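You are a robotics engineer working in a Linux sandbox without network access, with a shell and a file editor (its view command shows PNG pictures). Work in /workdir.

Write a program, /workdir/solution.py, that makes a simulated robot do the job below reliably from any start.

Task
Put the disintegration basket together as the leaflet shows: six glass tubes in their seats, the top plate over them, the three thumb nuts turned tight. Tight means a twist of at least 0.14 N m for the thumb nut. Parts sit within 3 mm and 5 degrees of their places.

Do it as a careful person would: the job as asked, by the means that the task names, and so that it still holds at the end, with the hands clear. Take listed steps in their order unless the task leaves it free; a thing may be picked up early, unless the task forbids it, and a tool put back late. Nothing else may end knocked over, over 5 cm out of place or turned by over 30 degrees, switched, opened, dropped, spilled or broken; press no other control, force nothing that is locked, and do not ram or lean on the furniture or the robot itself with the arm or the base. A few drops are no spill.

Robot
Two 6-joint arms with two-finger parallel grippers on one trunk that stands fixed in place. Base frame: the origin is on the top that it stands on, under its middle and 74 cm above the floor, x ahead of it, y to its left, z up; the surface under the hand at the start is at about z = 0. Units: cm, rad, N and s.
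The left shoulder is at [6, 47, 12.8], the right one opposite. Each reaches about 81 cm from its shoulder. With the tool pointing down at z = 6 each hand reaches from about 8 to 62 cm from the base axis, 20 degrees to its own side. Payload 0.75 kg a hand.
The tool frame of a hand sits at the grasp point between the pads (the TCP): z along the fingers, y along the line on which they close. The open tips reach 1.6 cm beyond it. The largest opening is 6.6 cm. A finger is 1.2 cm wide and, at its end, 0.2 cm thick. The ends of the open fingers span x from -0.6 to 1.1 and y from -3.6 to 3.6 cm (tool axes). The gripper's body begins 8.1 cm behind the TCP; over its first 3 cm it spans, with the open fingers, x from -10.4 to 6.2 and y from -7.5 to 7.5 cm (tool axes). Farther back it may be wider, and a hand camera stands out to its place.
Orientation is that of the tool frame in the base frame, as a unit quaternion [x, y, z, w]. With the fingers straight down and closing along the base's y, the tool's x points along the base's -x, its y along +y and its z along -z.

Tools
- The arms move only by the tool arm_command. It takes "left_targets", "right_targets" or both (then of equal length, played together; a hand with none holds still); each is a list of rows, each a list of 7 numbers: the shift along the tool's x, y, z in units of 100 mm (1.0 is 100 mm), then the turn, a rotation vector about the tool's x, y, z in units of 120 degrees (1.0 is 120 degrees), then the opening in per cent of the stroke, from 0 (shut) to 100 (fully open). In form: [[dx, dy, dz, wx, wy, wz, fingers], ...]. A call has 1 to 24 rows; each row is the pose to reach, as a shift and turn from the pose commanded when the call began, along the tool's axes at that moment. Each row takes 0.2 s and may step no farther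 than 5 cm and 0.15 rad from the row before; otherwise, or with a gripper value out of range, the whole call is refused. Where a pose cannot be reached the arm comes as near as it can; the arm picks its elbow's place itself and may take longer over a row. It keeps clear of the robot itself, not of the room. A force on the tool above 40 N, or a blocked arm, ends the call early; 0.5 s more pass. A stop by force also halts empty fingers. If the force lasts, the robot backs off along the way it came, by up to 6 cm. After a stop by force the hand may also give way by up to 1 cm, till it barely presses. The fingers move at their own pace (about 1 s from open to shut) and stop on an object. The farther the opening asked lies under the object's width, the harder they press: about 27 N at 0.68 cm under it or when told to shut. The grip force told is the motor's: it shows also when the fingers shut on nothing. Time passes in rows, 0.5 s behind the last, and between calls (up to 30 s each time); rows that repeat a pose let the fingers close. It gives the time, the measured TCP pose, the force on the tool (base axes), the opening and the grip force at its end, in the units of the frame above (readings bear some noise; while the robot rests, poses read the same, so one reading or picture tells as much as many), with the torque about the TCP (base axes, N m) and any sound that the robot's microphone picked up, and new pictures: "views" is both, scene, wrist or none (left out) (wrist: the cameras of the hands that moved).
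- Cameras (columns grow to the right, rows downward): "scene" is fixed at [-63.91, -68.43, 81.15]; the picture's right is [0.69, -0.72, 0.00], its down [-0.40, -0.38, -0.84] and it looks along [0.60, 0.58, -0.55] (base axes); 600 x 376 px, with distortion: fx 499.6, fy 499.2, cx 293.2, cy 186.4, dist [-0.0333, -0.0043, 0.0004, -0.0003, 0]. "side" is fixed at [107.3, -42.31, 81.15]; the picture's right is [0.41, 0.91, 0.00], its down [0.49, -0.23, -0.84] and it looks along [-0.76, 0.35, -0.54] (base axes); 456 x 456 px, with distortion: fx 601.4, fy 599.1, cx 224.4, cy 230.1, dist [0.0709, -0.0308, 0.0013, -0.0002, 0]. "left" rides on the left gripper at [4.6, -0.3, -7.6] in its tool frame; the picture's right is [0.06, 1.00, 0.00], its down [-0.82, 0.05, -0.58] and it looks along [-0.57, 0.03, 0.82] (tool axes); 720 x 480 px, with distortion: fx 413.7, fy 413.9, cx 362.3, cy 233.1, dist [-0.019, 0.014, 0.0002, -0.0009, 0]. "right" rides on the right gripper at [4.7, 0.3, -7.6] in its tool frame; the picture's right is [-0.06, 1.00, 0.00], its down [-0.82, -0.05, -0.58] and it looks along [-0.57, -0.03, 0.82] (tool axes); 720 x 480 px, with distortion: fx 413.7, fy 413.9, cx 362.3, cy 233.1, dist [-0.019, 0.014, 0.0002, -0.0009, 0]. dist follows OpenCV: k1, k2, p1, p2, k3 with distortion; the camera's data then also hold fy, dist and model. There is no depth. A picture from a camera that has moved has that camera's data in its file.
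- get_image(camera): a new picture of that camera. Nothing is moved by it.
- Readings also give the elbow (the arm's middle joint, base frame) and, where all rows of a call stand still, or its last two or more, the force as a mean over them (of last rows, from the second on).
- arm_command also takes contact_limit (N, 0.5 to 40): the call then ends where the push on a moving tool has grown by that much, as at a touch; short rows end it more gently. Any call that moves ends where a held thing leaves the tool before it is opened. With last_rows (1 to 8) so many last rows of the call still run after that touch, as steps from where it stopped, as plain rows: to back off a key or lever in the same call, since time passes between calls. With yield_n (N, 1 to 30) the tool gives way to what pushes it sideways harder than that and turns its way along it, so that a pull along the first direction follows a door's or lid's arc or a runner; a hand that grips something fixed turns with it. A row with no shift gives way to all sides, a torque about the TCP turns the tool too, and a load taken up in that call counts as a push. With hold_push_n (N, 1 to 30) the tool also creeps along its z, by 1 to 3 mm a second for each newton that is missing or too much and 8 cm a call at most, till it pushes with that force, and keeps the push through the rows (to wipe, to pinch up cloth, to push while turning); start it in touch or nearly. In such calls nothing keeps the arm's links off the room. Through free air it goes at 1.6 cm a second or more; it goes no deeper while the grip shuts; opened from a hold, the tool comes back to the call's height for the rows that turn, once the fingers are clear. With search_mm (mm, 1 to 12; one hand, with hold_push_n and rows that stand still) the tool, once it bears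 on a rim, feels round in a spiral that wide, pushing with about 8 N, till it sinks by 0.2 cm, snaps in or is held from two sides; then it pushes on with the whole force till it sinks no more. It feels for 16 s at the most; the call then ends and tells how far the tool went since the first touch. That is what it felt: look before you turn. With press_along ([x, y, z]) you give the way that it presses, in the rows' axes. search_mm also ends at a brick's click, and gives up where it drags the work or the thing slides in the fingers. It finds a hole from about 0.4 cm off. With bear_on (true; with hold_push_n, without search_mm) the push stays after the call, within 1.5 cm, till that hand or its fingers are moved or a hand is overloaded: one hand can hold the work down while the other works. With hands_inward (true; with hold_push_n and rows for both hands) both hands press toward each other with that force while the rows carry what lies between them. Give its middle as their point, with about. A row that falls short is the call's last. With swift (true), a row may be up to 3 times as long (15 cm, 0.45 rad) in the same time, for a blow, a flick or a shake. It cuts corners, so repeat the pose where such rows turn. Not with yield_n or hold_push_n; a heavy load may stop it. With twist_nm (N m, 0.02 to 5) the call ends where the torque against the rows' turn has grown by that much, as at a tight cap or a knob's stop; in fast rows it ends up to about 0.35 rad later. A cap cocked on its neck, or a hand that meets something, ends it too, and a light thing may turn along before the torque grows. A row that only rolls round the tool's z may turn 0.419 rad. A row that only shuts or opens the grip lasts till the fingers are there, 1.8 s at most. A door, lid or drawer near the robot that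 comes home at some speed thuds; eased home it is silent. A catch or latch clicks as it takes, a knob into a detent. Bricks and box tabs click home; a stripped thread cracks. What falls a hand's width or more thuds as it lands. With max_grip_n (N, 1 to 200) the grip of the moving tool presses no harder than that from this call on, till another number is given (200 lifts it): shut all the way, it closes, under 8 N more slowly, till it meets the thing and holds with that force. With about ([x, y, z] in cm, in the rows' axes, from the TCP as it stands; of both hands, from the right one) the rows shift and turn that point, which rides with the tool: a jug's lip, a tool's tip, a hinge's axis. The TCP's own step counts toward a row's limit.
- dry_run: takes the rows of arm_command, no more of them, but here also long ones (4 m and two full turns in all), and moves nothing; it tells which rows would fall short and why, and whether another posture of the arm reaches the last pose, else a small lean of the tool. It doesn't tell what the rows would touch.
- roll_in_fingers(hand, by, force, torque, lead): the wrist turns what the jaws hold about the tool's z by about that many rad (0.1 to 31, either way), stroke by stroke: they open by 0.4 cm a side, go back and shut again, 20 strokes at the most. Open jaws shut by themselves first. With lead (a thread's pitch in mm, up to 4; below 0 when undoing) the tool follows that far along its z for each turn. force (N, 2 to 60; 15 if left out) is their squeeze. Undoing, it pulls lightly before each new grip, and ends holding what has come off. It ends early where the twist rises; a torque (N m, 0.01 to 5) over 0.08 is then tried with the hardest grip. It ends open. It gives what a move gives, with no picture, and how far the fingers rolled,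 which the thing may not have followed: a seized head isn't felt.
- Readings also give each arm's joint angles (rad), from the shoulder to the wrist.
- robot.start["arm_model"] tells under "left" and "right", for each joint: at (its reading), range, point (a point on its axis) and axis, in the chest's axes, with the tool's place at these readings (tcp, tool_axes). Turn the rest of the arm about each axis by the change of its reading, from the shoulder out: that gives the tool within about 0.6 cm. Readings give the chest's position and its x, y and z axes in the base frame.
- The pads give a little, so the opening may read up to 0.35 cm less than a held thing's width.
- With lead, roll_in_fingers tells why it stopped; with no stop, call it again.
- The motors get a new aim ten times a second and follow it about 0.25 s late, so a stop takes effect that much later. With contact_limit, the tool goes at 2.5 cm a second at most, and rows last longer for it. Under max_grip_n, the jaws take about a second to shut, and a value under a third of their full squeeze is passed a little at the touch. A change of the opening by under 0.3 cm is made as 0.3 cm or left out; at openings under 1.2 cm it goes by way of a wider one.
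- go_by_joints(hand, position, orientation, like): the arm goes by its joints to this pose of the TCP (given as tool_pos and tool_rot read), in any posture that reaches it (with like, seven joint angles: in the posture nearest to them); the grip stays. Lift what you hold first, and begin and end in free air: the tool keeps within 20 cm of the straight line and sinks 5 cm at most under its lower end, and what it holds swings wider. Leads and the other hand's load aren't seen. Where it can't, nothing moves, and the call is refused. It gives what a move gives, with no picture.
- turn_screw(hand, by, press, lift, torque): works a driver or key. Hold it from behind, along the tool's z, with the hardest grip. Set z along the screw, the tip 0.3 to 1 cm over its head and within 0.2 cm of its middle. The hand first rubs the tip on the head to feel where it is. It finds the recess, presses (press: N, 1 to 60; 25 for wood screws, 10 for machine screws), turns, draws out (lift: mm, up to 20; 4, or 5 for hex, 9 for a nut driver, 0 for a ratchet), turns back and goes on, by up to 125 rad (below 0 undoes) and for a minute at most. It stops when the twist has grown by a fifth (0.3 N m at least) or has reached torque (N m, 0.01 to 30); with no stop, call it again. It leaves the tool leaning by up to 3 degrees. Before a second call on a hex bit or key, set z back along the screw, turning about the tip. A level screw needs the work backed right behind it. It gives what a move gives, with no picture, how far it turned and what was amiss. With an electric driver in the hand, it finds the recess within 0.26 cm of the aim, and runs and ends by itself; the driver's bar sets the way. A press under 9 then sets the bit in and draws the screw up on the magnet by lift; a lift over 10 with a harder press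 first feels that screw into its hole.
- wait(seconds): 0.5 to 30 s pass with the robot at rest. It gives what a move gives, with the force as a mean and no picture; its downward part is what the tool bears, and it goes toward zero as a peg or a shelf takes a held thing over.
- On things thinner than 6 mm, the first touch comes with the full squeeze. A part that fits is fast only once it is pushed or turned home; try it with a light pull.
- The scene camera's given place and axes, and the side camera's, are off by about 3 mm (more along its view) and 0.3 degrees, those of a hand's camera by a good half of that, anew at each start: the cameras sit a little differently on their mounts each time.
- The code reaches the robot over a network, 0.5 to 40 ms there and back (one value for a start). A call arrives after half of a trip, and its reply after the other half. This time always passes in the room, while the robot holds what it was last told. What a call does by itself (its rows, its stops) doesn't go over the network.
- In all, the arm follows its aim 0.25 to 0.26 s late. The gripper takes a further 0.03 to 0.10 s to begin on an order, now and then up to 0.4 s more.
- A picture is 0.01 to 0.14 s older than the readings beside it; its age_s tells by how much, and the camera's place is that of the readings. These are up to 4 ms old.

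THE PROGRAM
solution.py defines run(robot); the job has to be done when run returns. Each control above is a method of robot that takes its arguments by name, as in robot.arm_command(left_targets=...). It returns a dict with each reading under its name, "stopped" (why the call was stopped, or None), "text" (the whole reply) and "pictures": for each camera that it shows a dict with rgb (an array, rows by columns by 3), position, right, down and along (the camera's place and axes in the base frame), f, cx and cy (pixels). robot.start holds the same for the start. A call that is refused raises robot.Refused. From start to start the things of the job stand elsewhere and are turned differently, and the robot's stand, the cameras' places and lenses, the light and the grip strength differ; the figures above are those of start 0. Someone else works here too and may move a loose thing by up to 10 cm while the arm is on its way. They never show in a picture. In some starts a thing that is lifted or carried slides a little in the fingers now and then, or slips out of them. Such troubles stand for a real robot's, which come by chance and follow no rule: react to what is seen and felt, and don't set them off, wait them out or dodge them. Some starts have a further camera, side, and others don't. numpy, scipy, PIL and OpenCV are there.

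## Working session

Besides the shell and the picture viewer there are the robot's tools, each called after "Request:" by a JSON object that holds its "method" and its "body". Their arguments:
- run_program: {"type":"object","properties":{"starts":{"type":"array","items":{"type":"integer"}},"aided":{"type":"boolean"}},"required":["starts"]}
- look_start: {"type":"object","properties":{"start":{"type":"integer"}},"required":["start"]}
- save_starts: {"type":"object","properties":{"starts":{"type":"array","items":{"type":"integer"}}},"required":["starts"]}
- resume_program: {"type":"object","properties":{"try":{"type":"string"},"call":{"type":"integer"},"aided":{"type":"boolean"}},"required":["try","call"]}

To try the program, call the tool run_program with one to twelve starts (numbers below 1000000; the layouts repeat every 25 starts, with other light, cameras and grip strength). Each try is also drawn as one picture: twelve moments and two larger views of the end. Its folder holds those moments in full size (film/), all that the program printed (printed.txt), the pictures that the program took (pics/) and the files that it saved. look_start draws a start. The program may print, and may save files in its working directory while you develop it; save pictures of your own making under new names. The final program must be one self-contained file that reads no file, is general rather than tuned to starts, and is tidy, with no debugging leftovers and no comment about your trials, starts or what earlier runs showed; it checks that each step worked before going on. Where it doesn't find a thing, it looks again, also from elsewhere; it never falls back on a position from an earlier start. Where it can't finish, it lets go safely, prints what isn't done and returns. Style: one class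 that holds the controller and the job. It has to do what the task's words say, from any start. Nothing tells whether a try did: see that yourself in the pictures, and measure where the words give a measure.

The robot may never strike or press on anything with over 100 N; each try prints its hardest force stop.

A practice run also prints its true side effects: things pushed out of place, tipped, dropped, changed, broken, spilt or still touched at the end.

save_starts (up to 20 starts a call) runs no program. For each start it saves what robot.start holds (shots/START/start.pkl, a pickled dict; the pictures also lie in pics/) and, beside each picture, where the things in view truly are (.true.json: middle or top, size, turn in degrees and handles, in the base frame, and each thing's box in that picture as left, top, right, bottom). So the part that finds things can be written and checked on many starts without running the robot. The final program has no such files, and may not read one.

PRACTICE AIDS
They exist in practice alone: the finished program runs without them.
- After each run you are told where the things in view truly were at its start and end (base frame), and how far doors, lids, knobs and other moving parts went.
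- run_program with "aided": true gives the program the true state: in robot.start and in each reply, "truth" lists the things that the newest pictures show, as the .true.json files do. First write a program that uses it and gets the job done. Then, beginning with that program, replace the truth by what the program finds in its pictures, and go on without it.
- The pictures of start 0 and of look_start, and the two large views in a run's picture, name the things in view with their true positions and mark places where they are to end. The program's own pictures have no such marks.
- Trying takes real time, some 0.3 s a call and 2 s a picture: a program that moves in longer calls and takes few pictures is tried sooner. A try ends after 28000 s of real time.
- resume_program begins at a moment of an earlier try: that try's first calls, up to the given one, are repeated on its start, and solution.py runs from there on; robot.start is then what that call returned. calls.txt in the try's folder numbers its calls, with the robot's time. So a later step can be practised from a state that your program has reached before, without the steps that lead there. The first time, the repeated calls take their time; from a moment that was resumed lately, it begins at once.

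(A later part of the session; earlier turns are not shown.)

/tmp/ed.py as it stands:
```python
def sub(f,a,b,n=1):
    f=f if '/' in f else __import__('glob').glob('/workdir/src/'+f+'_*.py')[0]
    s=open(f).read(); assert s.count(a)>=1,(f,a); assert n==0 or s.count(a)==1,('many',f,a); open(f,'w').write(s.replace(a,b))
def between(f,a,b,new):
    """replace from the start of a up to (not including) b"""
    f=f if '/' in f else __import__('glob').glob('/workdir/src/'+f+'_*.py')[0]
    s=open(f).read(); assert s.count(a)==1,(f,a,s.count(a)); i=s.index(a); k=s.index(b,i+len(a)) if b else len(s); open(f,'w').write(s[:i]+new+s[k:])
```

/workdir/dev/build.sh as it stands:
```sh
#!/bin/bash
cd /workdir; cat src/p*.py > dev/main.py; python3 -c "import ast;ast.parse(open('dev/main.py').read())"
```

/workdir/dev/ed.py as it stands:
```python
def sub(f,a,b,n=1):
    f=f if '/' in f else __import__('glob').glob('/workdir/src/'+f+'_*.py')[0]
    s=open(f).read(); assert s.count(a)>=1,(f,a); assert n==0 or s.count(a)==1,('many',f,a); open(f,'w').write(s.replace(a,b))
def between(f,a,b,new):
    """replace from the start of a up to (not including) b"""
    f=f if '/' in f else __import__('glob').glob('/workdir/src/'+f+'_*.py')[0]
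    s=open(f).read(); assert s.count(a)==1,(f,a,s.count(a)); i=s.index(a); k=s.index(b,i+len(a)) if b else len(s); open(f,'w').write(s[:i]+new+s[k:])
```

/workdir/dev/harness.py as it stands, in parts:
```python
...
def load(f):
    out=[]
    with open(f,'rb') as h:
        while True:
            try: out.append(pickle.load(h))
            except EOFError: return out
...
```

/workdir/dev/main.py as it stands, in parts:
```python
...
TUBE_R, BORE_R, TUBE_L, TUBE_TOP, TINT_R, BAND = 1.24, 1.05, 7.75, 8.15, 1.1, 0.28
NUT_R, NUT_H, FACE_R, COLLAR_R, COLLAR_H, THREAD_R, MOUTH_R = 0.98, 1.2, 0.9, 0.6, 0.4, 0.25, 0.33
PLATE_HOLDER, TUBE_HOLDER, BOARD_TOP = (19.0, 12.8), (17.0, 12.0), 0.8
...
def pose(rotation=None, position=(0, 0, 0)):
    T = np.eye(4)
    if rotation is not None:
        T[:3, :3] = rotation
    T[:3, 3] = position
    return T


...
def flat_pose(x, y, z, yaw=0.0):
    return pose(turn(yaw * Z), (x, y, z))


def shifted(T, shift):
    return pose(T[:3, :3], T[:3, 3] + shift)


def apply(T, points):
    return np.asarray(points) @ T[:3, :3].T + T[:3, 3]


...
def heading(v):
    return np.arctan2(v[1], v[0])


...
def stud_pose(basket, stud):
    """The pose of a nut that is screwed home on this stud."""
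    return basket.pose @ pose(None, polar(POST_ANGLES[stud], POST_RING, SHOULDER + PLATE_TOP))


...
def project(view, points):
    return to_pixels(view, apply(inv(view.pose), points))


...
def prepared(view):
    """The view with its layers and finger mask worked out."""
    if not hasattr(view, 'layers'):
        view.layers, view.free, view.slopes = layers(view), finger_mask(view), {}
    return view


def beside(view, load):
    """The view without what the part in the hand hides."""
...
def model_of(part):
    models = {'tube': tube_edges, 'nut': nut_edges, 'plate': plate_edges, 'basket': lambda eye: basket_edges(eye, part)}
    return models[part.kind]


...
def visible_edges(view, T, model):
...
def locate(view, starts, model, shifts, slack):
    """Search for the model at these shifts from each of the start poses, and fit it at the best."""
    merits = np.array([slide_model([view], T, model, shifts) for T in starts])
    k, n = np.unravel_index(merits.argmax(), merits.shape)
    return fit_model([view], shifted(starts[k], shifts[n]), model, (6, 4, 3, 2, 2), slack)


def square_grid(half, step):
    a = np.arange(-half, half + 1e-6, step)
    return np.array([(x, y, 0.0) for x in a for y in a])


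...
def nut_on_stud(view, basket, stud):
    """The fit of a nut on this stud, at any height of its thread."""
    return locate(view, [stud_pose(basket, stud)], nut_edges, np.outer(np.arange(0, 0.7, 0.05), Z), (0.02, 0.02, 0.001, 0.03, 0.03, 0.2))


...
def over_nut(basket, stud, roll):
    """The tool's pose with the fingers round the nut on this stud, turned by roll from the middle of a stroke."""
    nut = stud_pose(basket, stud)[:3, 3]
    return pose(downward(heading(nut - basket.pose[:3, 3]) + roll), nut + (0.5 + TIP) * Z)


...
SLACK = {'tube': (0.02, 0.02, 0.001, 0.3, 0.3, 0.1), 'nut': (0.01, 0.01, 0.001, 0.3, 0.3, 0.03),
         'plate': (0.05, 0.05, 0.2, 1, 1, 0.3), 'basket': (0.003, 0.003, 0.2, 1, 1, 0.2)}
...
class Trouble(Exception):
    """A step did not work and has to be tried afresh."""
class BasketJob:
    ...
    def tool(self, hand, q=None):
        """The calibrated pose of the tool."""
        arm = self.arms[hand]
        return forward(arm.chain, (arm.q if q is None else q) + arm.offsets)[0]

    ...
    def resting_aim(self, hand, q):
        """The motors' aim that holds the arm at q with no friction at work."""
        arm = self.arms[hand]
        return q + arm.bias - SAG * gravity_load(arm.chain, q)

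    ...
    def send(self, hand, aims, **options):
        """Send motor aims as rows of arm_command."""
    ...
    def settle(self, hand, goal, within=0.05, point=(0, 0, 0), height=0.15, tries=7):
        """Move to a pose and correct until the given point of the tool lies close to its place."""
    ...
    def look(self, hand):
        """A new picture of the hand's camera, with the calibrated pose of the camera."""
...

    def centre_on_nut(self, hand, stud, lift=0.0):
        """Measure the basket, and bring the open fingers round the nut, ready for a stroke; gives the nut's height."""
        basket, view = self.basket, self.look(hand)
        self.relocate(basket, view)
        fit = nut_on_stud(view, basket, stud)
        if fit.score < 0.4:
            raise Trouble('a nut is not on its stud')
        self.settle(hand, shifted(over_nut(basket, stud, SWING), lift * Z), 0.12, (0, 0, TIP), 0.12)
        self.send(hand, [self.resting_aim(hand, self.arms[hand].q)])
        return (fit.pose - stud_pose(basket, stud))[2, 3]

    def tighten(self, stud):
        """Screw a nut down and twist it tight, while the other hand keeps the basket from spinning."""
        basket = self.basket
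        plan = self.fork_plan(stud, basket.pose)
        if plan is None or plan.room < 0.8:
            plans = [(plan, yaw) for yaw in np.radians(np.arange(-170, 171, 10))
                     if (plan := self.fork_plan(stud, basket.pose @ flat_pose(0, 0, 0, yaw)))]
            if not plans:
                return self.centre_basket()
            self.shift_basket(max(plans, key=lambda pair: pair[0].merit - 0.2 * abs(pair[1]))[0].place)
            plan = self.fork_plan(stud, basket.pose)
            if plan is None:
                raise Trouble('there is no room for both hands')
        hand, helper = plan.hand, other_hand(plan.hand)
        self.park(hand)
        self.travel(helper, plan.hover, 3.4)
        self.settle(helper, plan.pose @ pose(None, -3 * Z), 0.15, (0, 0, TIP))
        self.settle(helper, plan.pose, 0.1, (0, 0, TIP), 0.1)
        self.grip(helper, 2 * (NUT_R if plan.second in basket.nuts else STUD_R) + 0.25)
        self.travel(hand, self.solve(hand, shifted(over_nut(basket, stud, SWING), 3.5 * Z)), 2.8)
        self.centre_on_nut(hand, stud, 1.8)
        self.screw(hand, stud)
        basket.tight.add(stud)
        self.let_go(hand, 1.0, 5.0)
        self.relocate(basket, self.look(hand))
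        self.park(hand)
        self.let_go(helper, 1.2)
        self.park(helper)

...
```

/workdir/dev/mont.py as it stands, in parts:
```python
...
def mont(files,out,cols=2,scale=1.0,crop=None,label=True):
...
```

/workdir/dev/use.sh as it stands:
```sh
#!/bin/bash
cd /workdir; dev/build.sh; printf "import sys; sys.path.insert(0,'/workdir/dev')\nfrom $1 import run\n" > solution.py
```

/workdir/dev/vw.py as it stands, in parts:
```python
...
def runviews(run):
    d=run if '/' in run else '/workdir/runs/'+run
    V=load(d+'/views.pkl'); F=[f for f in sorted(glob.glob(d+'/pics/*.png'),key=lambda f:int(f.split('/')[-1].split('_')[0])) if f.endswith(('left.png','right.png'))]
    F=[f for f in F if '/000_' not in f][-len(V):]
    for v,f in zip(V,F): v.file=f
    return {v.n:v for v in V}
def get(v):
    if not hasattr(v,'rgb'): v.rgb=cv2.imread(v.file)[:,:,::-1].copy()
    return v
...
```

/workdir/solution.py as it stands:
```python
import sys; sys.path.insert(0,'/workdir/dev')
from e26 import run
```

View /workdir/v/a.png

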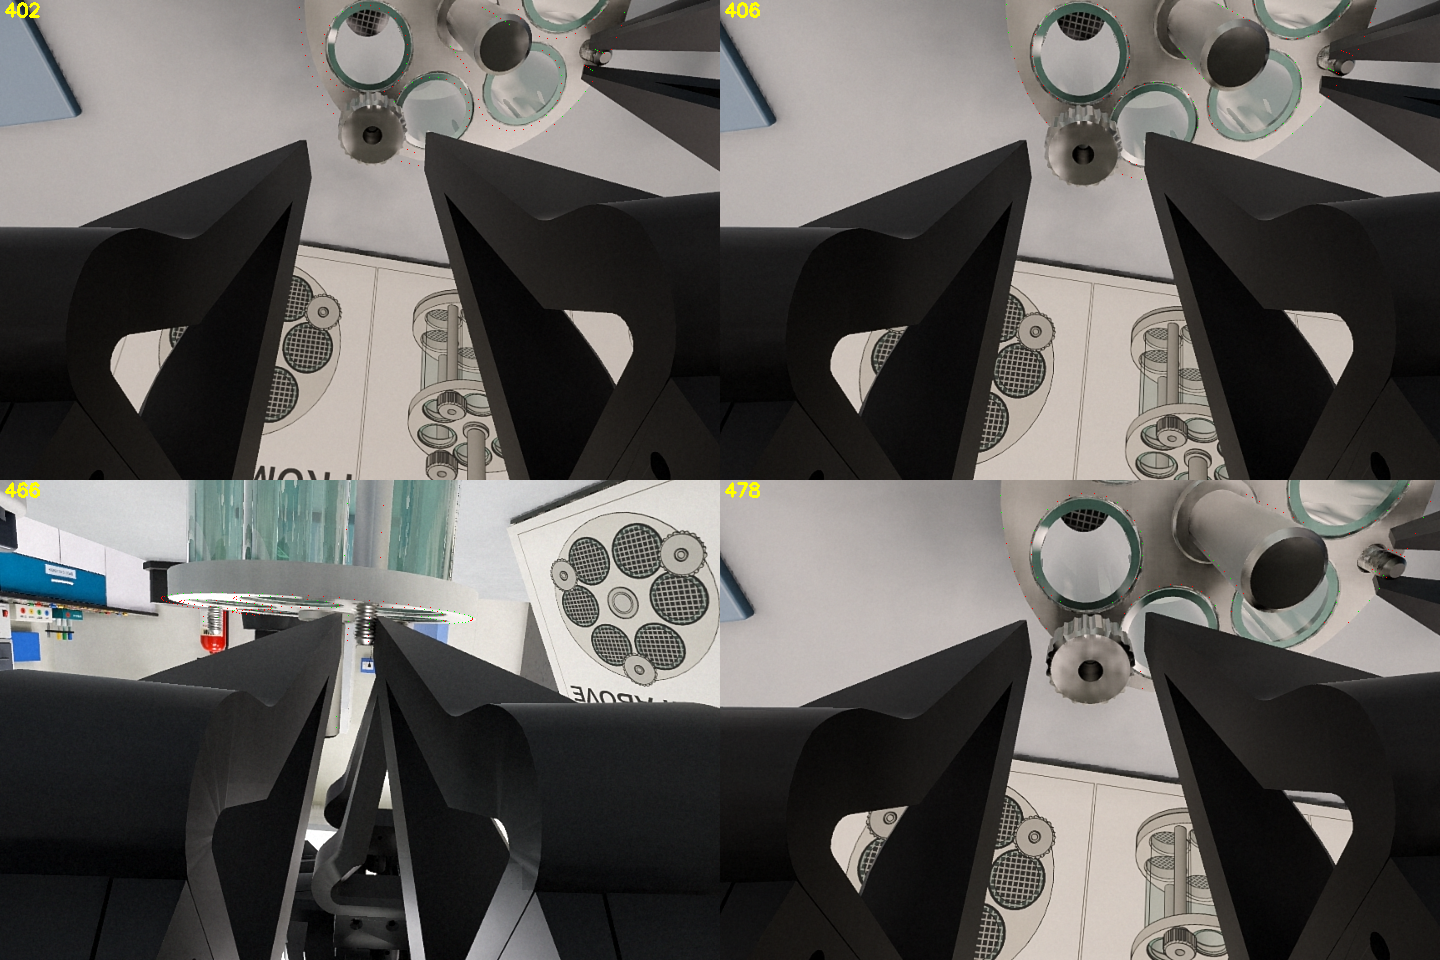

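```bash
cd /workdir && sed -n '/^def rim_edges/,/^def basket_edges/p;/^def knurl_edges/,/^def model_of/p;/^def edge_strength/,/^def fit_model/p' src/p3*.py; cat > /tmp/d2.py <<'EOF'
import sys; sys.path.insert(0,'/workdir/dev')
from vw import *
V=runviews('026_start6')
for n in (374,377,387,391,402,406,462,467,478):
    v=get(V[n]); b=v.basket; w=beside(v,v.load) if v.load else v
    f=locate(w,[b.pose@flat_pose(0,0,0,y) for y in (0,.08,-.08)],model_of(b),square_grid(1.2,.08),SLACK['basket'])
    E=visible_edges(prepared(w),f.pose,model_of(b))[1]
    b.pose=f.pose; g=nut_on_stud(v,b,1)
    print(n,f.pose[:3,3],'%.2f'%f.score,{k:(round(float(x),2),int((E[:,10]==k).sum())) for k,x in f.groups.items()},'nut %.2f'%g.score,g.groups,(g.pose-stud_pose(b,1))[:3,3])
EOF
python /tmp/d2.py
```

```text
def rim_edges(centre, radius, count, polarity=0, group=0):
    a = (np.arange(count) + 0.5) * 2 * np.pi / count
    out = np.c_[np.cos(a), np.sin(a), np.zeros(count)]
    return np.c_[centre + radius * out, out, np.cross(Z, out), np.tile((polarity, group), (count, 1))]


def side_edges(centre, radius, low, high, count, eye, polarity=0, group=0):
    """The two outlines of an upright cylinder as seen from eye."""
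    to_eye = eye[:2] - np.asarray(centre)[:2]
    if norm(to_eye) < 1.5 * radius:
        return np.zeros((0, 11))
    rows = []
    for side in (-1, 1):
        out = polar(heading(to_eye) + side * np.arccos(radius / norm(to_eye)))
        rows += [np.r_[centre[:2] + radius * out[:2], z, out, Z, polarity, group] for z in np.linspace(low, high, count)]
    return np.array(rows)


def behind(points, eye, centre, radius, low, high):
    """Which points an upright cylinder hides from eye."""
    d = eye - points[:, :3]
    offset = points[:, :2] - np.asarray(centre)[:2]
    rise = np.where(np.abs(d[:, 2]) < 1e-6, 1e-6, d[:, 2])
    ends = np.sort(np.clip([(low - points[:, 2]) / rise, (high - points[:, 2]) / rise], 0, 1), axis=0)
    t = np.clip(-(offset * d[:, :2]).sum(1) / ((d[:, :2] ** 2).sum(1) + 1e-9), ends[0], ends[1])
    return (norm(offset + t[:, None] * d[:, :2], axis=1) < radius) & (ends[1] > ends[0])


def near_side(E, eye):
    """For each point of a rim, the cosine between its outward normal and the way to the eye, seen along z."""
    return (E[:, 3:5] * unit(eye[:2] - E[:, :2])).sum(1)


def mouth_edges(centre, eye, count, group=0):
    """The pale green ring that the end of a tube shows; from close by, the band under it shows too."""
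    if norm(eye - centre) > 17:
        return np.vstack([rim_edges(centre, TUBE_R, count, -3, group), rim_edges(centre, BORE_R, count, 3, group)])
    outer = rim_edges(centre, TUBE_R + 0.015, count, 0, group)
    outer[near_side(outer, eye) > 0.15, 2] -= BAND
    return np.vstack([outer, rim_edges(centre, BORE_R - 0.005, count, 0, group)])


def frame_edges(eye, filled=()):
    """Groups: 0 base rim, 1 empty seats, 2 posts, 3 studs, 10 + k the mouth of the tube in seat k."""
    seats = [polar(a, SEAT_RING) for a in SEAT_ANGLES]
    posts = [polar(a, POST_RING) for a in POST_ANGLES]
    E = np.vstack([rim_edges(FRAME_TOP * Z, DISC_R, 90, -1, 0)]
                  + [rim_edges(seat + SEAT_EDGE * Z, SEAT_R, 30, 1, 1) for k, seat in enumerate(seats) if k not in filled])
    for post in posts:
        E = E[~behind(E, eye, post, POST_R + 0.15, FRAME_TOP, POST_TOP + 0.1)]
    E = np.vstack([E] + [side_edges(p, POST_R, 2.2, SHOULDER - 0.4, 10, eye, 0, 2) for p in posts]
                  + [side_edges(p, STUD_R, SHOULDER + 0.6, POST_TOP - 0.3, 3, eye, 0, 3) for p in posts])
    for k in filled:
        E = E[~behind(E, eye, seats[k], TUBE_R + 0.12, FRAME_TOP, TUBE_TOP + 0.1)]
    return np.vstack([E] + [mouth_edges(seats[k] + TUBE_TOP * Z, eye, 24, 10 + k) for k in filled])


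def plate_edges(eye):
    """Groups: 0 rim, 1 tube holes, 2 eyes for the studs, 3 stem."""
    E = np.vstack([rim_edges(PLATE_TOP * Z, DISC_R + 0.015, 90, -1, 0)]
                  + [rim_edges(polar(a, SEAT_RING, PLATE_TOP), HOLE_R, 30, 1, 1) for a in SEAT_ANGLES]
                  + [rim_edges(polar(a, POST_RING, PLATE_TOP), EYE_R, 12, 1, 2) for a in POST_ANGLES])
    E = E[~behind(E, eye, 0 * Z, STEM_R + 0.15, PLATE_TOP, STEM_TOP + 0.1)]
    return np.vstack([E, side_edges(0 * Z, STEM_R, 1.8, STEM_TOP - 0.4, 8, eye, 0, 3)])


def basket_edges(eye, basket):
def knurl_edges(eye):
    """Points on the side of a nut, where the picture changes round it but not along it."""
    E = np.vstack([rim_edges(z * Z, NUT_R, 60) for z in (COLLAR_H + 0.12, NUT_H - 0.4, NUT_H - 0.12)])
    E = E[near_side(E, eye) > 0.5]
    return np.c_[E[:, :3], E[:, 6:9], np.tile(Z, (len(E), 1)), E[:, 9:]]


def model_of(part):
def edge_strength(view, pixels, normals, polarity, offsets):
    """How steeply the picture changes across each edge point, at these offsets along its normal."""
    step = offsets[1] - offsets[0]
    s = np.r_[offsets[0] - step, offsets, offsets[-1] + step]
    line = pixels[:, None] + s[None, :, None] * normals[:, None]
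    along = np.c_[-normals[:, 1], normals[:, 0]][:, None]
    profile = sum(sample(view.layers, line + k * along) for k in (-1, 0, 1)) / 3
    slope = (profile[:, 2:] - profile[:, :-2]) / (2 * step)
    polarity = polarity[:, None]
    brighter, greener = slope[..., 0] * np.sign(polarity), 3 * slope[..., 1] * np.sign(polarity)
    return np.choose(np.abs(polarity).astype(int), [norm(slope * (1, 2.5, 0.8), axis=2), brighter, greener,
                                                    np.maximum(brighter, 0) + np.maximum(greener, 0)])


def search_edges(view, pixels, normals, polarity, reach):
    """The offset to the picture's edge for each point, and whether one was found."""
    s = np.arange(-reach - 0.5, reach + 0.51, 0.5)
    d = edge_strength(view, pixels, normals, polarity, s)
    middle = d[:, 1:-1]
    peak = (middle >= d[:, :-2]) & (middle > d[:, 2:]) & (middle > 1.5)
    merit = np.where(peak, np.sqrt(np.clip(middle, 0, 20)) * np.exp(-0.5 * (s[1:-1] / (0.8 * reach)) ** 2), 0)
    k, i = merit.argmax(1) + 1, np.arange(len(d))
    a, b, c = d[i, k - 1], d[i, k], d[i, k + 1]
    return s[k] + 0.5 * np.clip(0.5 * (a - c) / np.minimum(a - 2 * b + c, -1e-6), -1, 1), merit.max(1) > 0


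def visible_edges(view, T, model):
    M = inv(view.pose) @ T
    E = model(inv(M)[:3, 3])
    if len(E) == 0:
        return M, E, np.zeros((0, 2)), np.zeros((0, 2))
    pixels, normals = edges_in_picture(view, M, E)
    seen = sample(view.free, pixels, 0) > 0.5
    return M, E[seen], pixels[seen], normals[seen]


FREE = np.array([0.2, 0.2, 0.2, 5, 5, 5])
LEVEL = np.array([0.003, 0.003, 0.2, 5, 5, 0.05])


def fit_model(views, T, model, reaches=(6, 4, 3, 2, 2), slack=FREE):
374 [17.85  2.03  0.02] 0.76 {0: (0.79, 34), 1: (0.42, 33), 2: (0.9, 10), 3: (0.81, 16), 4: (0.95, 41)} nut 0.30 {0: np.float64(0.35294117647058826), 1: np.float64(0.1875)} [0.   0.02 0.52]
377 [17.83  2.02  0.02] 0.82 {0: (0.32, 22), 1: (1.0, 19), 3: (1.0, 16), 4: (0.93, 42)} nut 0.33 {0: np.float64(0.3), 1: np.float64(0.375)} [0.01 0.   0.11]
387 [17.84  1.98  0.09] 0.92 {0: (0.6, 10), 1: (1.0, 22), 3: (0.94, 16), 4: (0.95, 44)} nut 0.78 {0: np.float64(1.0), 1: np.float64(0.4375)} [0.01 0.01 0.45]
391 [17.83  1.97  0.09] 0.87 {0: (0.71, 45), 1: (0.95, 77), 3: (0.75, 16), 4: (0.94, 36)} nut 0.71 {0: np.float64(0.7777777777777778), 1: np.float64(0.5625)} [0.   0.01 0.47]
402 [17.74  2.12 -0.03] 0.59 {0: (0.62, 24), 1: (0.61, 70), 2: (0.3, 10), 3: (0.64, 14)} nut 0.67 {0: np.float64(0.8611111111111112), 1: np.float64(0.25)} [-0.02 -0.01  0.51]
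406 [17.76  2.1  -0.02] 0.50 {0: (0.35, 23), 1: (0.56, 63), 2: (0.4, 10), 3: (0.53, 15)} nut 0.67 {0: np.float64(0.9166666666666666), 1: np.float64(0.125)} [-0.01 -0.01  0.47]
462 [17.79  2.11 -0.02] 0.72 {0: (0.64, 25), 1: (0.68, 74), 2: (0.9, 10), 3: (0.94, 16)} nut 0.77 {0: np.float64(0.8333333333333334), 1: np.float64(0.625)} [-0.01 -0.01  0.48]
467 [17.77  2.07 -0.02] 0.59 {0: (0.39, 23), 1: (0.59, 65), 2: (0.8, 10), 3: (0.75, 16)} nut 0.69 {0: np.float64(0.9444444444444444), 1: np.float64(0.125)} [-0.01 -0.01  0.46]
478 [17.91  2.05 -0.06] 0.46 {0: (0.33, 21), 1: (0.56, 52), 2: (0.4, 10), 3: (0.38, 16)} nut 0.69 {0: np.float64(1.0), 1: np.float64(0.0)} [-0.02  0.02  0.44]
```

```bash
cd /workdir && cat > /tmp/d2.py <<'EOF'
import sys; sys.path.insert(0,'/workdir/dev')
from vw import *
V=runviews('026_start6'); ims=[]
for n in (372,377,387,391,402,406,467,478):
    v=get(V[n]); b=v.basket; T=v.tool@v.load.held if v.load else shifted(stud_pose(b,1),.3*Z)
    g=locate(v,[T],nut_edges,square_grid(.5,.05),(.01,.01,.001,.3,.3,.3))
    print(n,'%.2f'%g.score,{k:round(float(x),2) for k,x in g.groups.items()},g.pose[:3,3],(inv(v.tool)@g.pose)[:3,3])
    c=project(v,apply(g.pose,[NUT_H*Z]))[0]; x,y=int(c[0])-60,int(c[1])-65; k=3
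    im=cv2.resize(v.rgb[y:y+120,x:x+120,::-1],None,fx=k,fy=k,interpolation=cv2.INTER_CUBIC)
    for p in visible_edges(v,g.pose,nut_edges)[2]: cv2.circle(im,tuple(np.rint((p-(x,y)+.5)*k-.5).astype(int)),1,(0,0,255),-1)
    ims.append(im)
mont.mont(ims,'/workdir/v/a.png',4,1.0)
EOF
python /tmp/d2.py
```

```text
372 0.68 {0: 1.0, 1: 0.19} [ 19.34 -32.81   4.03] [ 0.13 -0.01  2.05]
377 0.61 {0: 1.0, 1: 0.0} [20.52 -1.11  9.66] [ 0.11 -0.01  2.1 ]
387 0.75 {0: 1.0, 1: 0.38} [20.44 -1.03  8.66] [ 0.07 -0.    2.1 ]
391 0.71 {0: 0.78, 1: 0.56} [20.44 -1.02  8.62] [ 0.04 -0.05  7.48]
402 0.65 {0: 0.83, 1: 0.25} [20.31 -0.88  8.7 ] [-0.03  0.16  4.94]
406 0.65 {0: 0.89, 1: 0.12} [20.35 -0.89  8.63] [ 0.09 -0.1   3.39]
467 0.65 {0: 0.89, 1: 0.12} [20.35 -0.9   8.62] [ 0.07 -0.08  3.37]
478 0.69 {0: 1.0, 1: 0.0} [20.44 -0.89  8.59] [0.   0.05 1.64]
```

View /workdir/v/a.png

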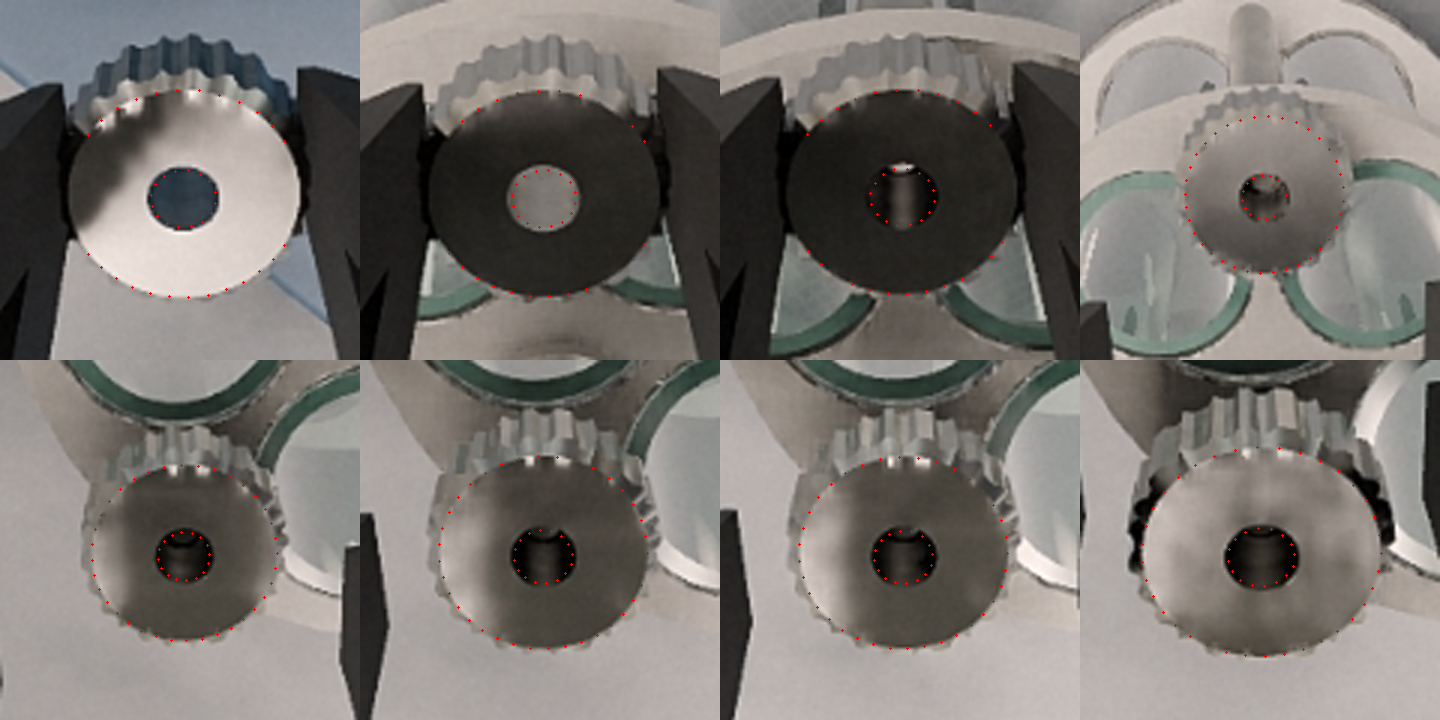

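```bash
cd /workdir && cat > /tmp/ed5.py <<'EOF'
import sys; sys.path.insert(0,'/workdir/dev')
from ed import *
sub('p1','0.98, 1.2, 0.9, 0.6, 0.4, 0.25, 0.33','0.98, 1.2, 0.9, 0.6, 0.4, 0.277, 0.33')
between('p8','    def centre_on_nut','    def tighten','''    def centre_on_nut(self, hand, stud, lift=0.0):
        """Bring the open fingers round the nut, ready for a stroke; gives the nut's height over the plate."""
        basket, arm = self.basket, self.arms[hand]
        home = stud_pose(basket, stud)
        fit = locate(self.look(hand), [shifted(home, height * Z) for height in (0.05, 0.4)], nut_edges,
                     square_grid(0.9, 0.05), (0.01, 0.01, 0.001, 0.3, 0.3, 0.3))
        if fit.score < 0.55:
            raise Trouble('a nut is not seen on its stud')
        basket.pose = shifted(basket.pose, (fit.pose - home)[:3, 3] * (1, 1, 0))
        self.settle(hand, shifted(over_nut(basket, stud, SWING), lift * Z), 0.12, (0, 0, TIP), 0.12)
        self.send(hand, [self.resting_aim(hand, arm.q)])
        return (fit.pose - home)[2, 3]

''')
EOF
python /tmp/ed5.py; dev/use.sh e26; python /tmp/d2.py; echo /workdir/runs/026_start6/ck_391.pkl > dev/ck.txt; sed -n '388,393p' runs/026_start6/calls.txt | cut -c1-100
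```

```text
372 1.00 {0: 1.0, 1: 1.0} [ 19.34 -32.81   4.03] [ 0.13 -0.02  2.05]
377 1.00 {0: 1.0, 1: 1.0} [20.52 -1.12  9.67] [ 0.11 -0.01  2.09]
387 1.00 {0: 1.0, 1: 1.0} [20.44 -1.03  8.66] [ 0.07 -0.01  2.1 ]
391 0.88 {0: 0.83, 1: 1.0} [20.43 -1.02  8.63] [ 0.05 -0.05  7.47]
402 0.88 {0: 0.83, 1: 1.0} [20.3  -0.88  8.7 ] [-0.03  0.16  4.93]
406 0.90 {0: 0.89, 1: 0.94} [20.34 -0.88  8.64] [ 0.09 -0.1   3.38]
467 0.88 {0: 0.86, 1: 0.94} [20.34 -0.9   8.63] [ 0.08 -0.08  3.36]
478 1.00 {0: 1.0, 1: 1.0} [20.44 -0.89  8.59] [0.   0.05 1.63]
388 459.2 s arm_command
389 461.2 s arm_command
390 463.3 s arm_command
391 463.3 s get_image
392 467.0 s arm_command
393 472.4 s arm_command
```

Request:
{"method": "resume_program", "body": {"try": "runs/026_start6", "call": 391, "aided": true}}

```text
start 6: the program ran to its end; ended at 771 s after 203 calls; force stops 0; side effects: db base is still touched; db nut2 is still touched; picture: runs/027_start6/film.png
truly, at the start (base frame, cm): basket frame middle [15.1, 5.2, 4.6], turned -17.0 degrees; basket tube middle [4.3, 26.8, 3.9], turned -127.0 degrees; basket tube middle [3.4, 17.7, 1.2], turned 90.0 degrees; basket tube middle [13.1, 18.0, 4.7], turned -93.0 degrees; basket tube middle [18.1, 36.4, 1.2], turned -4.0 degrees; basket tube middle [17.2, 22.4, 4.7], turned -117.0 degrees; basket tube middle [18.7, 17.7, 4.7], turned -93.0 degrees; basket top plate middle [13.8, -18.8, 3.2], turned -60.0 degrees; thumb nut middle [5.3, -30.6, 0.6], turned -127.0 degrees; thumb nut middle [14.9, -36.4, 0.6], turned 82.0 degrees; thumb nut middle [19.4, -32.6, 1.4], turned -87.0 degrees; basket leaflet middle [43.8, 1.8, 13.3], turned -108.0 degrees; top plate holder middle [15.0, -25.5, 0.4], turned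 -90.0 degrees; basket tube holder middle [15.4, 23.7, 1.0], turned -93.0 degrees
truly, at the end (base frame, cm): basket frame middle [22.5, 4.4, 4.6], turned -78.0 degrees; basket tube middle [23.0, 1.6, 4.3], turned 170.0 degrees; basket tube middle [24.6, 6.3, 4.3], turned 116.0 degrees; basket tube middle [21.9, 7.2, 4.3], turned 177.0 degrees; basket tube middle [19.8, 5.3, 4.3], turned -102.0 degrees; basket tube middle [20.3, 2.4, 4.3], turned -104.0 degrees; basket tube middle [25.2, 3.5, 4.3], turned 174.0 degrees; basket top plate middle [22.5, 4.4, 9.9], turned -78.0 degrees; thumb nut middle [5.3, -30.6, 0.6], turned -127.0 degrees; thumb nut middle [14.9, -36.4, 0.6], turned 82.0 degrees; thumb nut middle [21.3, 0.6, 8.8], turned -62.0 degrees; basket tube holder middle [15.4, 23.7, 1.0], turned -93.0 degrees; basket leaflet middle [43.8, 1.8, 13.3], turned -108.0 degrees; top plate holder middle [15.0, -25.5, 0.4], turned -90.0 degrees
END (6, True, {1}, set()) troubles 2 calls 203 sim 771 real 730 cpu 6
```

```bash
cd /workdir && cut -c1-200 runs/027_start6/trace.txt | sed 's/np.float64//g' | tail -110
```

```text
[391 0s] STEP 14 [0, 1, 2, 3, 4, 5] True {1} set() cpu 0
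[391 0s]  tighten
[404 484s]   grip left 0.73 -> 0.66 [19.22  6.57  9.97]
[408 490s]   nut height 0.46 (([20.4, -0.8, 9.3], -5.0, 0), [([17.9, 2.2, 4.6], -20.0)])
[412 492s]   nut height 0.42 (([20.4, -0.8, 9.3], -5.0, 0), [([17.9, 2.2, 4.6], -20.0)])
[413 494s]    stroke 0 twist 0.054 lag 5.5 open 1.87 F [3.3 9.4 0.6] tool [20.31 -0.91 10.2 ] helper [19.23  6.56 10.05] [ 1.5 -1.5 -2.2]
[415 498s]    stroke 1 twist -0.007 lag 10.5 open 1.94 F [ 2.9  5.9 -0.6] tool [20.36 -0.99 10.2 ] helper [19.23  6.56 10.08] [ 1.5 -2.6 -1.9]
[417 503s]    stroke 2 twist 0.067 lag 12.5 open 1.87 F [1.3 3.7 0.4] tool [20.35 -0.99 10.2 ] helper [19.23  6.57 10.11] [ 1.9 -2.2 -2. ]
[419 506s]    stroke 3 twist 0.053 lag 9.5 open 1.94 F [ 1.4  5.  -0.9] tool [20.38 -0.97 10.19] helper [19.25  6.56 10.13] [ 2.1 -1.3 -2. ]
[422 509s]   nut height 0.39 (([20.5, -0.8, 9.2], -6.0, 0), [([18.0, 2.2, 4.6], -20.0)])
[423 512s]    stroke 4 twist 0.023 lag 8.6 open 1.87 F [-0.2 -1.7  0.5] tool [20.38 -0.94 10.18] helper [19.25  6.56 10.16] [ 2.  -1.8 -1.3]
[425 515s]    stroke 5 twist 0.031 lag 12.6 open 1.94 F [0.9 5.6 0.4] tool [20.45 -1.01 10.16] helper [19.26  6.56 10.17] [ 1.1 -0.4 -1.7]
[427 520s]    stroke 6 twist 0.065 lag 8.6 open 1.87 F [0.9 3.5 0.3] tool [20.46 -0.99 10.17] helper [19.26  6.56 10.19] [ 0.7 -1.3 -0.3]
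[429 523s]    stroke 7 twist 0.040 lag 14.6 open 1.96 F [1.7 2.7 0.2] tool [20.46 -0.96 10.17] helper [19.26  6.56 10.2 ] [ 0.4 -1.4 -1. ]
[434 528s]   nut height 0.32 (([20.6, -0.9, 9.1], -7.0, 0), [([18.0, 2.1, 4.6], -20.0)])
[435 530s]    stroke 8 twist 0.031 lag 9.9 open 1.87 F [ 4.6 12.8  3. ] tool [20.44 -1.02 10.19] helper [19.27  6.55 10.22] [ 0.4 -0.9 -1.5]
[437 534s]    stroke 9 twist 0.047 lag 9.9 open 1.96 F [ 1.1  2.  -0.2] tool [20.42 -1.05 10.2 ] helper [19.27  6.55 10.23] [ 0.7 -1.1 -1.3]
[439 539s]    stroke 10 twist 0.066 lag 7.9 open 1.87 F [0.1 2.8 0.6] tool [20.42 -1.04 10.21] helper [19.27  6.55 10.24] [-0.4 -0.5 -0.7]
[441 543s]    stroke 11 twist 0.058 lag 12.9 open 1.96 F [-1.7 -5.3  0.7] tool [20.38 -1.04 10.23] helper [19.27  6.55 10.26] [ 0.  -0.5 -0.2]
[444 546s]   nut height 0.24 (([20.5, -1.0, 9.0], -6.0, 0), [([18.0, 2.1, 4.6], -21.0)])
[445 548s]    stroke 12 twist 0.008 lag 11.5 open 1.87 F [ 0.4  0.8 -0.4] tool [20.42 -1.04 10.24] helper [19.27  6.55 10.26] [ 0.1 -0.1 -0.9]
[447 552s]    stroke 13 twist 0.043 lag 11.5 open 1.94 F [ 1.7  5.2 -0.2] tool [20.43 -1.03 10.26] helper [19.27  6.55 10.27] [ 0.4 -0.5  0.4]
[449 557s]    stroke 14 twist 0.004 lag 7.5 open 1.87 F [3.  8.1 1.4] tool [20.44 -1.05 10.25] helper [19.27  6.55 10.27] [ 0.8  0.4 -0.7]
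[451 561s]    stroke 15 twist 0.030 lag 9.5 open 1.94 F [0.4 0.9 0.3] tool [20.43 -1.04 10.25] helper [19.28  6.55 10.28] [ 0.3 -0.3  0.1]
[454 564s]   nut height 0.16 (([20.6, -0.9, 9.0], -7.0, 0), [([18.0, 2.1, 4.6], -20.0)])
[455 566s]    stroke 16 twist -0.001 lag 2.4 open 1.87 F [ 0.   0.5 -0.6] tool [20.43 -1.11 10.35] helper [19.28  6.55 10.28] [ 0.   0.2 -0.7]
[457 570s]    stroke 17 twist 0.009 lag 11.4 open 1.94 F [ 1.2  3.8 -0.3] tool [20.39 -1.09 10.29] helper [19.28  6.55 10.29] [ 0.5 -0.5 -0.3]
[459 574s]    stroke 18 twist 0.012 lag 11.4 open 1.87 F [2.3 7.6 0.4] tool [20.39 -1.1  10.3 ] helper [19.28  6.55 10.29] [ 0.8  0.  -1. ]
[461 579s]    stroke 19 twist 0.006 lag 13.4 open 1.94 F [ 0.5  3.5 -0.2] tool [20.41 -1.14 10.28] helper [19.28  6.55 10.29] [ 0.  -0.5  0.4]
[464 582s]   nut height 0.07 (([20.5, -1.0, 8.9], -8.0, 0), [([18.0, 2.0, 4.6], -20.0)])
[465 584s]    stroke 20 twist 0.047 lag 12.1 open 1.87 F [ 0.2  2.1 -0.1] tool [20.44 -1.1  10.28] helper [19.28  6.55 10.29] [-1.2  0.1  0.1]
[467 588s]    stroke 21 twist 0.043 lag 7.1 open 1.94 F [2.1 8.3 0.3] tool [20.45 -1.1  10.27] helper [19.28  6.55 10.29] [ 0.   0.3 -0.1]
[469 593s]    stroke 22 twist 0.037 lag 14.1 open 1.87 F [ 0.9  2.4 -0.8] tool [20.46 -1.15 10.3 ] helper [19.28  6.55 10.3 ] [ 0.1  0.3 -0.7]
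[471 597s]    stroke 23 twist 0.128 lag 17.1 open 1.87 F [1.9 6.5 0.7] tool [20.48 -1.14 10.29] helper [19.28  6.55 10.3 ] [-0.8  0.4 -0.9]
[474 600s]   nut height 0.02 (([20.6, -1.0, 8.8], 14.0, 0), [([18.0, 2.0, 4.6], -20.0)])
[474 600s]  force 8
[475 602s]    step 0 twist 0.051 lag 12.9 open 1.94 F [ 0.6  4.7 -0.5] tool [20.43 -1.14 10.31] helper [19.28  6.55 10.3 ] [ 0.3 -0.6  0.1]
[476 603s]    step 1 twist 0.025 lag 12.9 open 1.87 F [0.3 4.  0.5] tool [20.38 -1.13 10.31] helper [19.28  6.55 10.3 ] [-0.3  0.   0.2]
[477 604s]    step 2 twist 0.091 lag 13.9 open 1.87 F [-0.4  1.3  0.8] tool [20.35 -1.16 10.32] helper [19.29  6.55 10.3 ] [ 0.5 -0.1  0.3]
[478 605s]    step 3 twist 0.114 lag 12.9 open 1.91 F [ 3.8 12.6  3.1] tool [20.31 -1.13 10.3 ] helper [19.29  6.55 10.3 ] [-0.9 -0.9  0.4]
[479 606s]    step 4 twist 0.091 lag 8.9 open 1.94 F [-1.1 -2.  -1.3] tool [20.16 -1.13 10.31] helper [19.34  6.56 10.29] [ 0.7 -0.6 -0.7]
[480 607s]    step 5 twist 0.063 lag 7.0 open 1.87 F [ 3.  13.6  1.5] tool [20.14 -1.   10.3 ] helper [19.35  6.56 10.29] [ 0.9  0.3 -0.1]
[481 608s]    step 6 twist 0.016 lag 8.0 open 1.85 F [0.  2.6 0.3] tool [20.13 -1.   10.31] helper [19.37  6.57 10.29] [ 0.7 -0.3 -0.6]
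[482 610s] TROUBLE stopped in row 2 (right hand): the held thing left the tool; the commanded pose is now the measured one ['tighten:1908', 'roll:1227', 'command:1143']
[482 610s]  recover
[484 612s]   grip left 1.46 -> 1.45 [19.35  6.58 10.33]
[487 616s]   grip right 0.80 -> 0.79 [20.2  -1.01 10.5 ]
[492 629s] survey
[530 670s]   found 8 [('b', 17.8, 1.9, 4.7, 1.0), ('n', 5.1, -31.2, 0.6, 0.4099999964237213), ('n', 14.8, -36.2, 0.6, 0.3400000035762787)]
[530 670s] STEP 15 [0, 1, 2, 3, 4, 5] True {1} set() cpu 6
[530 670s]  tighten
[543 692s]   grip left 0.73 -> 0.77 [19.23  6.57 10.09]
[547 698s]   nut height 0.55 (([20.7, -2.2, 8.8], -3.0, 0), [([18.5, 1.1, 4.6], -26.0)])
[557 705s]   nut height 0.33 (([20.7, -2.2, 8.8], -3.0, 0), [([18.5, 1.1, 4.6], -26.0)])
[558 708s]    stroke 0 twist 0.089 lag 12.1 open 0.0 F [-0.9 -6.1 18.5] tool [20.65 -0.12 10.91] helper [19.18  6.57 10.09] [ 0.5  0.2 -0.7]
[560 713s]    stroke 1 twist 0.081 lag -122.9 open 0.0 F [ 2.7  8.1 12.4] tool [20.74 -0.14 10.9 ] helper [19.18  6.56 10.09] [ 1.2 -0.3  0.5]
[562 718s]    stroke 2 twist 0.031 lag -129.9 open 0.0 F [-1.5 -4.5  0.6] tool [20.49 -0.3  10.34] helper [19.08  6.52 10.05] [0.7 0.2 0.1]
[564 724s]    stroke 3 twist 0.057 lag -123.9 open 0.0 F [-0.8 -2.2  1.7] tool [20.54 -0.31 10.28] helper [19.06  6.51 10.05] [0.1 0.1 0.2]
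[574 734s]   nut height 0.09 (([20.6, -1.0, 8.8], -2.0, 0), [([18.3, 2.2, 4.6], -25.0)])
[575 738s]    stroke 4 twist 0.048 lag -95.7 open 0.0 F [0.7 1.5 0. ] tool [19.79 -0.32 10.45] helper [18.94  6.51 10.07] [-1.4  0.6  0.4]
[577 743s]    stroke 5 twist 0.035 lag -95.7 open 0.0 F [-0.3 -0.9 -0.2] tool [19.83 -0.37 10.46] helper [18.95  6.52 10.07] [ 0.1 -0.2  0.5]
[579 748s]    stroke 6 twist -0.012 lag -93.7 open 0.0 F [ 0.5 -0.3  0.4] tool [19.87 -0.35 10.5 ] helper [18.94  6.51 10.08] [ 0.2 -0.5  0.2]
[581 753s]    stroke 7 twist 0.044 lag -88.7 open 0.0 F [3.  8.8 4.6] tool [19.89 -0.38 10.46] helper [18.94  6.52 10.08] [-0.4  0.5  0.2]
[591 764s]   nut height 0.04 (([21.3, -1.2, 8.8], 5.0, 0), [([18.6, 1.8, 4.6], -18.0)])
[592 766s]    stroke 8 twist 0.103 lag -88.7 open 1.91 F [2.5 7.9 1.4] tool [20.78 -1.23 10.28] helper [19.13  6.55 10.1 ] [-0.1  0.7  0.2]
[594 771s] TROUBLE stopped in row 5 (right hand): the held thing left the tool; the commanded pose is now the measured one ['tighten:1908', 'roll:1227', 'command:1143']
```

```bash
cd /workdir && python -c "
import sys; sys.path.insert(0,'dev')
from vw import *
V=runviews('027_start6')
for n,v in list(V.items())[-9:]: print(n,v.hand[0],[(t['centre'],t['yaw'],t['tilt']) for t in v.truth if 'frame' in t['name']], v.basket.pose[:3,3], np.degrees(heading(v.basket.pose[:3,0])))
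L=load('runs/027_start6/log.pkl')
for i,(n,k,r) in enumerate(L):
    if 530<=391+i<=545 and n!='get_image': print(391+i,n,list(k),len(k.get('left_targets',k.get('right_targets',[]))),r['left_tool_pos'],r['left_opening'],r['left_contact_force'],r['stopped'])
"; grep -n "see basket" runs/027_start6/trace.txt; python dev/vw.py 027_start6 472 545 548 565 raw
```

```text
523 r [([18.5, 1.1, 4.6], -26.0, 0)] [17.81  1.93  0.09] 100.66126390067923
525 r [([18.5, 1.1, 4.6], -26.0, 0)] [17.81  1.93  0.09] 100.66126390067923
527 r [([18.5, 1.1, 4.6], -26.0, 0)] [17.81  1.93  0.09] 100.66126390067923
529 r [([18.5, 1.1, 4.6], -26.0, 0)] [17.81  1.93  0.09] 100.66126390067923
545 r [([18.5, 1.1, 4.6], -26.0, 0)] [17.81  1.93  0.09] 100.66126390067923
548 l [([18.5, 1.1, 4.6], -26.0, 0)] [17.62  2.67  0.09] 100.66126390067923
549 r [([18.5, 1.1, 4.6], -26.0, 0)] [17.62  2.67  0.09] 100.66126390067923
566 r [([19.6, 2.1, 4.6], -8.0, 0)] [17.56  2.8   0.09] 100.66126390067923
583 r [([18.6, 1.8, 4.6], -18.0, 0)] [17.34  2.53  0.09] 100.66126390067923
530 arm_command ['right_targets'] 7 [20.66, 34.37, 27.11] 6.58 [1.5, -1.4, 1.6] None
531 arm_command ['left_targets'] 24 [16.93, 9.79, 13.55] 3.39 [2.0, 0.1, 3.7] None
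532 arm_command ['left_targets'] 5 [18.1, 10.2, 10.41] 3.39 [0.7, -0.2, 4.6] None
533 arm_command ['left_targets'] 2 [17.99, 9.42, 9.97] 3.39 [-3.7, 7.4, 2.0] None
534 arm_command ['left_targets'] 2 [18.16, 9.25, 10.49] 3.39 [2.2, -2.9, -5.7] None
535 arm_command ['left_targets'] 2 [18.19, 9.26, 10.12] 3.39 [-1.7, 4.1, 2.4] None
536 arm_command ['left_targets'] 4 [17.76, 6.72, 8.68] 3.39 [-2.4, 7.5, 2.1] None
537 arm_command ['left_targets'] 2 [17.93, 6.51, 9.26] 3.39 [0.9, -2.7, -6.6] None
538 arm_command ['left_targets'] 2 [17.98, 6.56, 8.8] 3.39 [0.6, -1.3, 4.1] None
539 arm_command ['left_targets'] 2 [17.95, 6.63, 9.1] 3.39 [6.4, -7.9, -6.4] None
540 arm_command ['left_targets'] 2 [17.96, 6.57, 8.8] 3.39 [0.0, -1.3, 5.2] None
541 arm_command ['left_targets'] 2 [17.89, 6.68, 8.95] 3.39 [5.1, -8.7, -5.0] None
542 arm_command ['left_targets'] 1 [17.9, 6.69, 8.96] 3.39 [2.4, -2.9, 1.3] None
543 arm_command ['left_targets'] 3 [17.93, 6.67, 8.99] 0.77 [1.8, -1.1, 0.3] None
544 arm_command ['right_targets'] 16 [17.92, 6.67, 8.98] 0.77 [1.6, 0.1, 0.0] NoneTraceback (most recent call last):
  File "/workdir/dev/vw.py", line 20, in <module>
    v=get(V[int(n)]); im=v.rgb[:,:,::-1].copy()
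          ~^^^^^^^^
KeyError: 472
```

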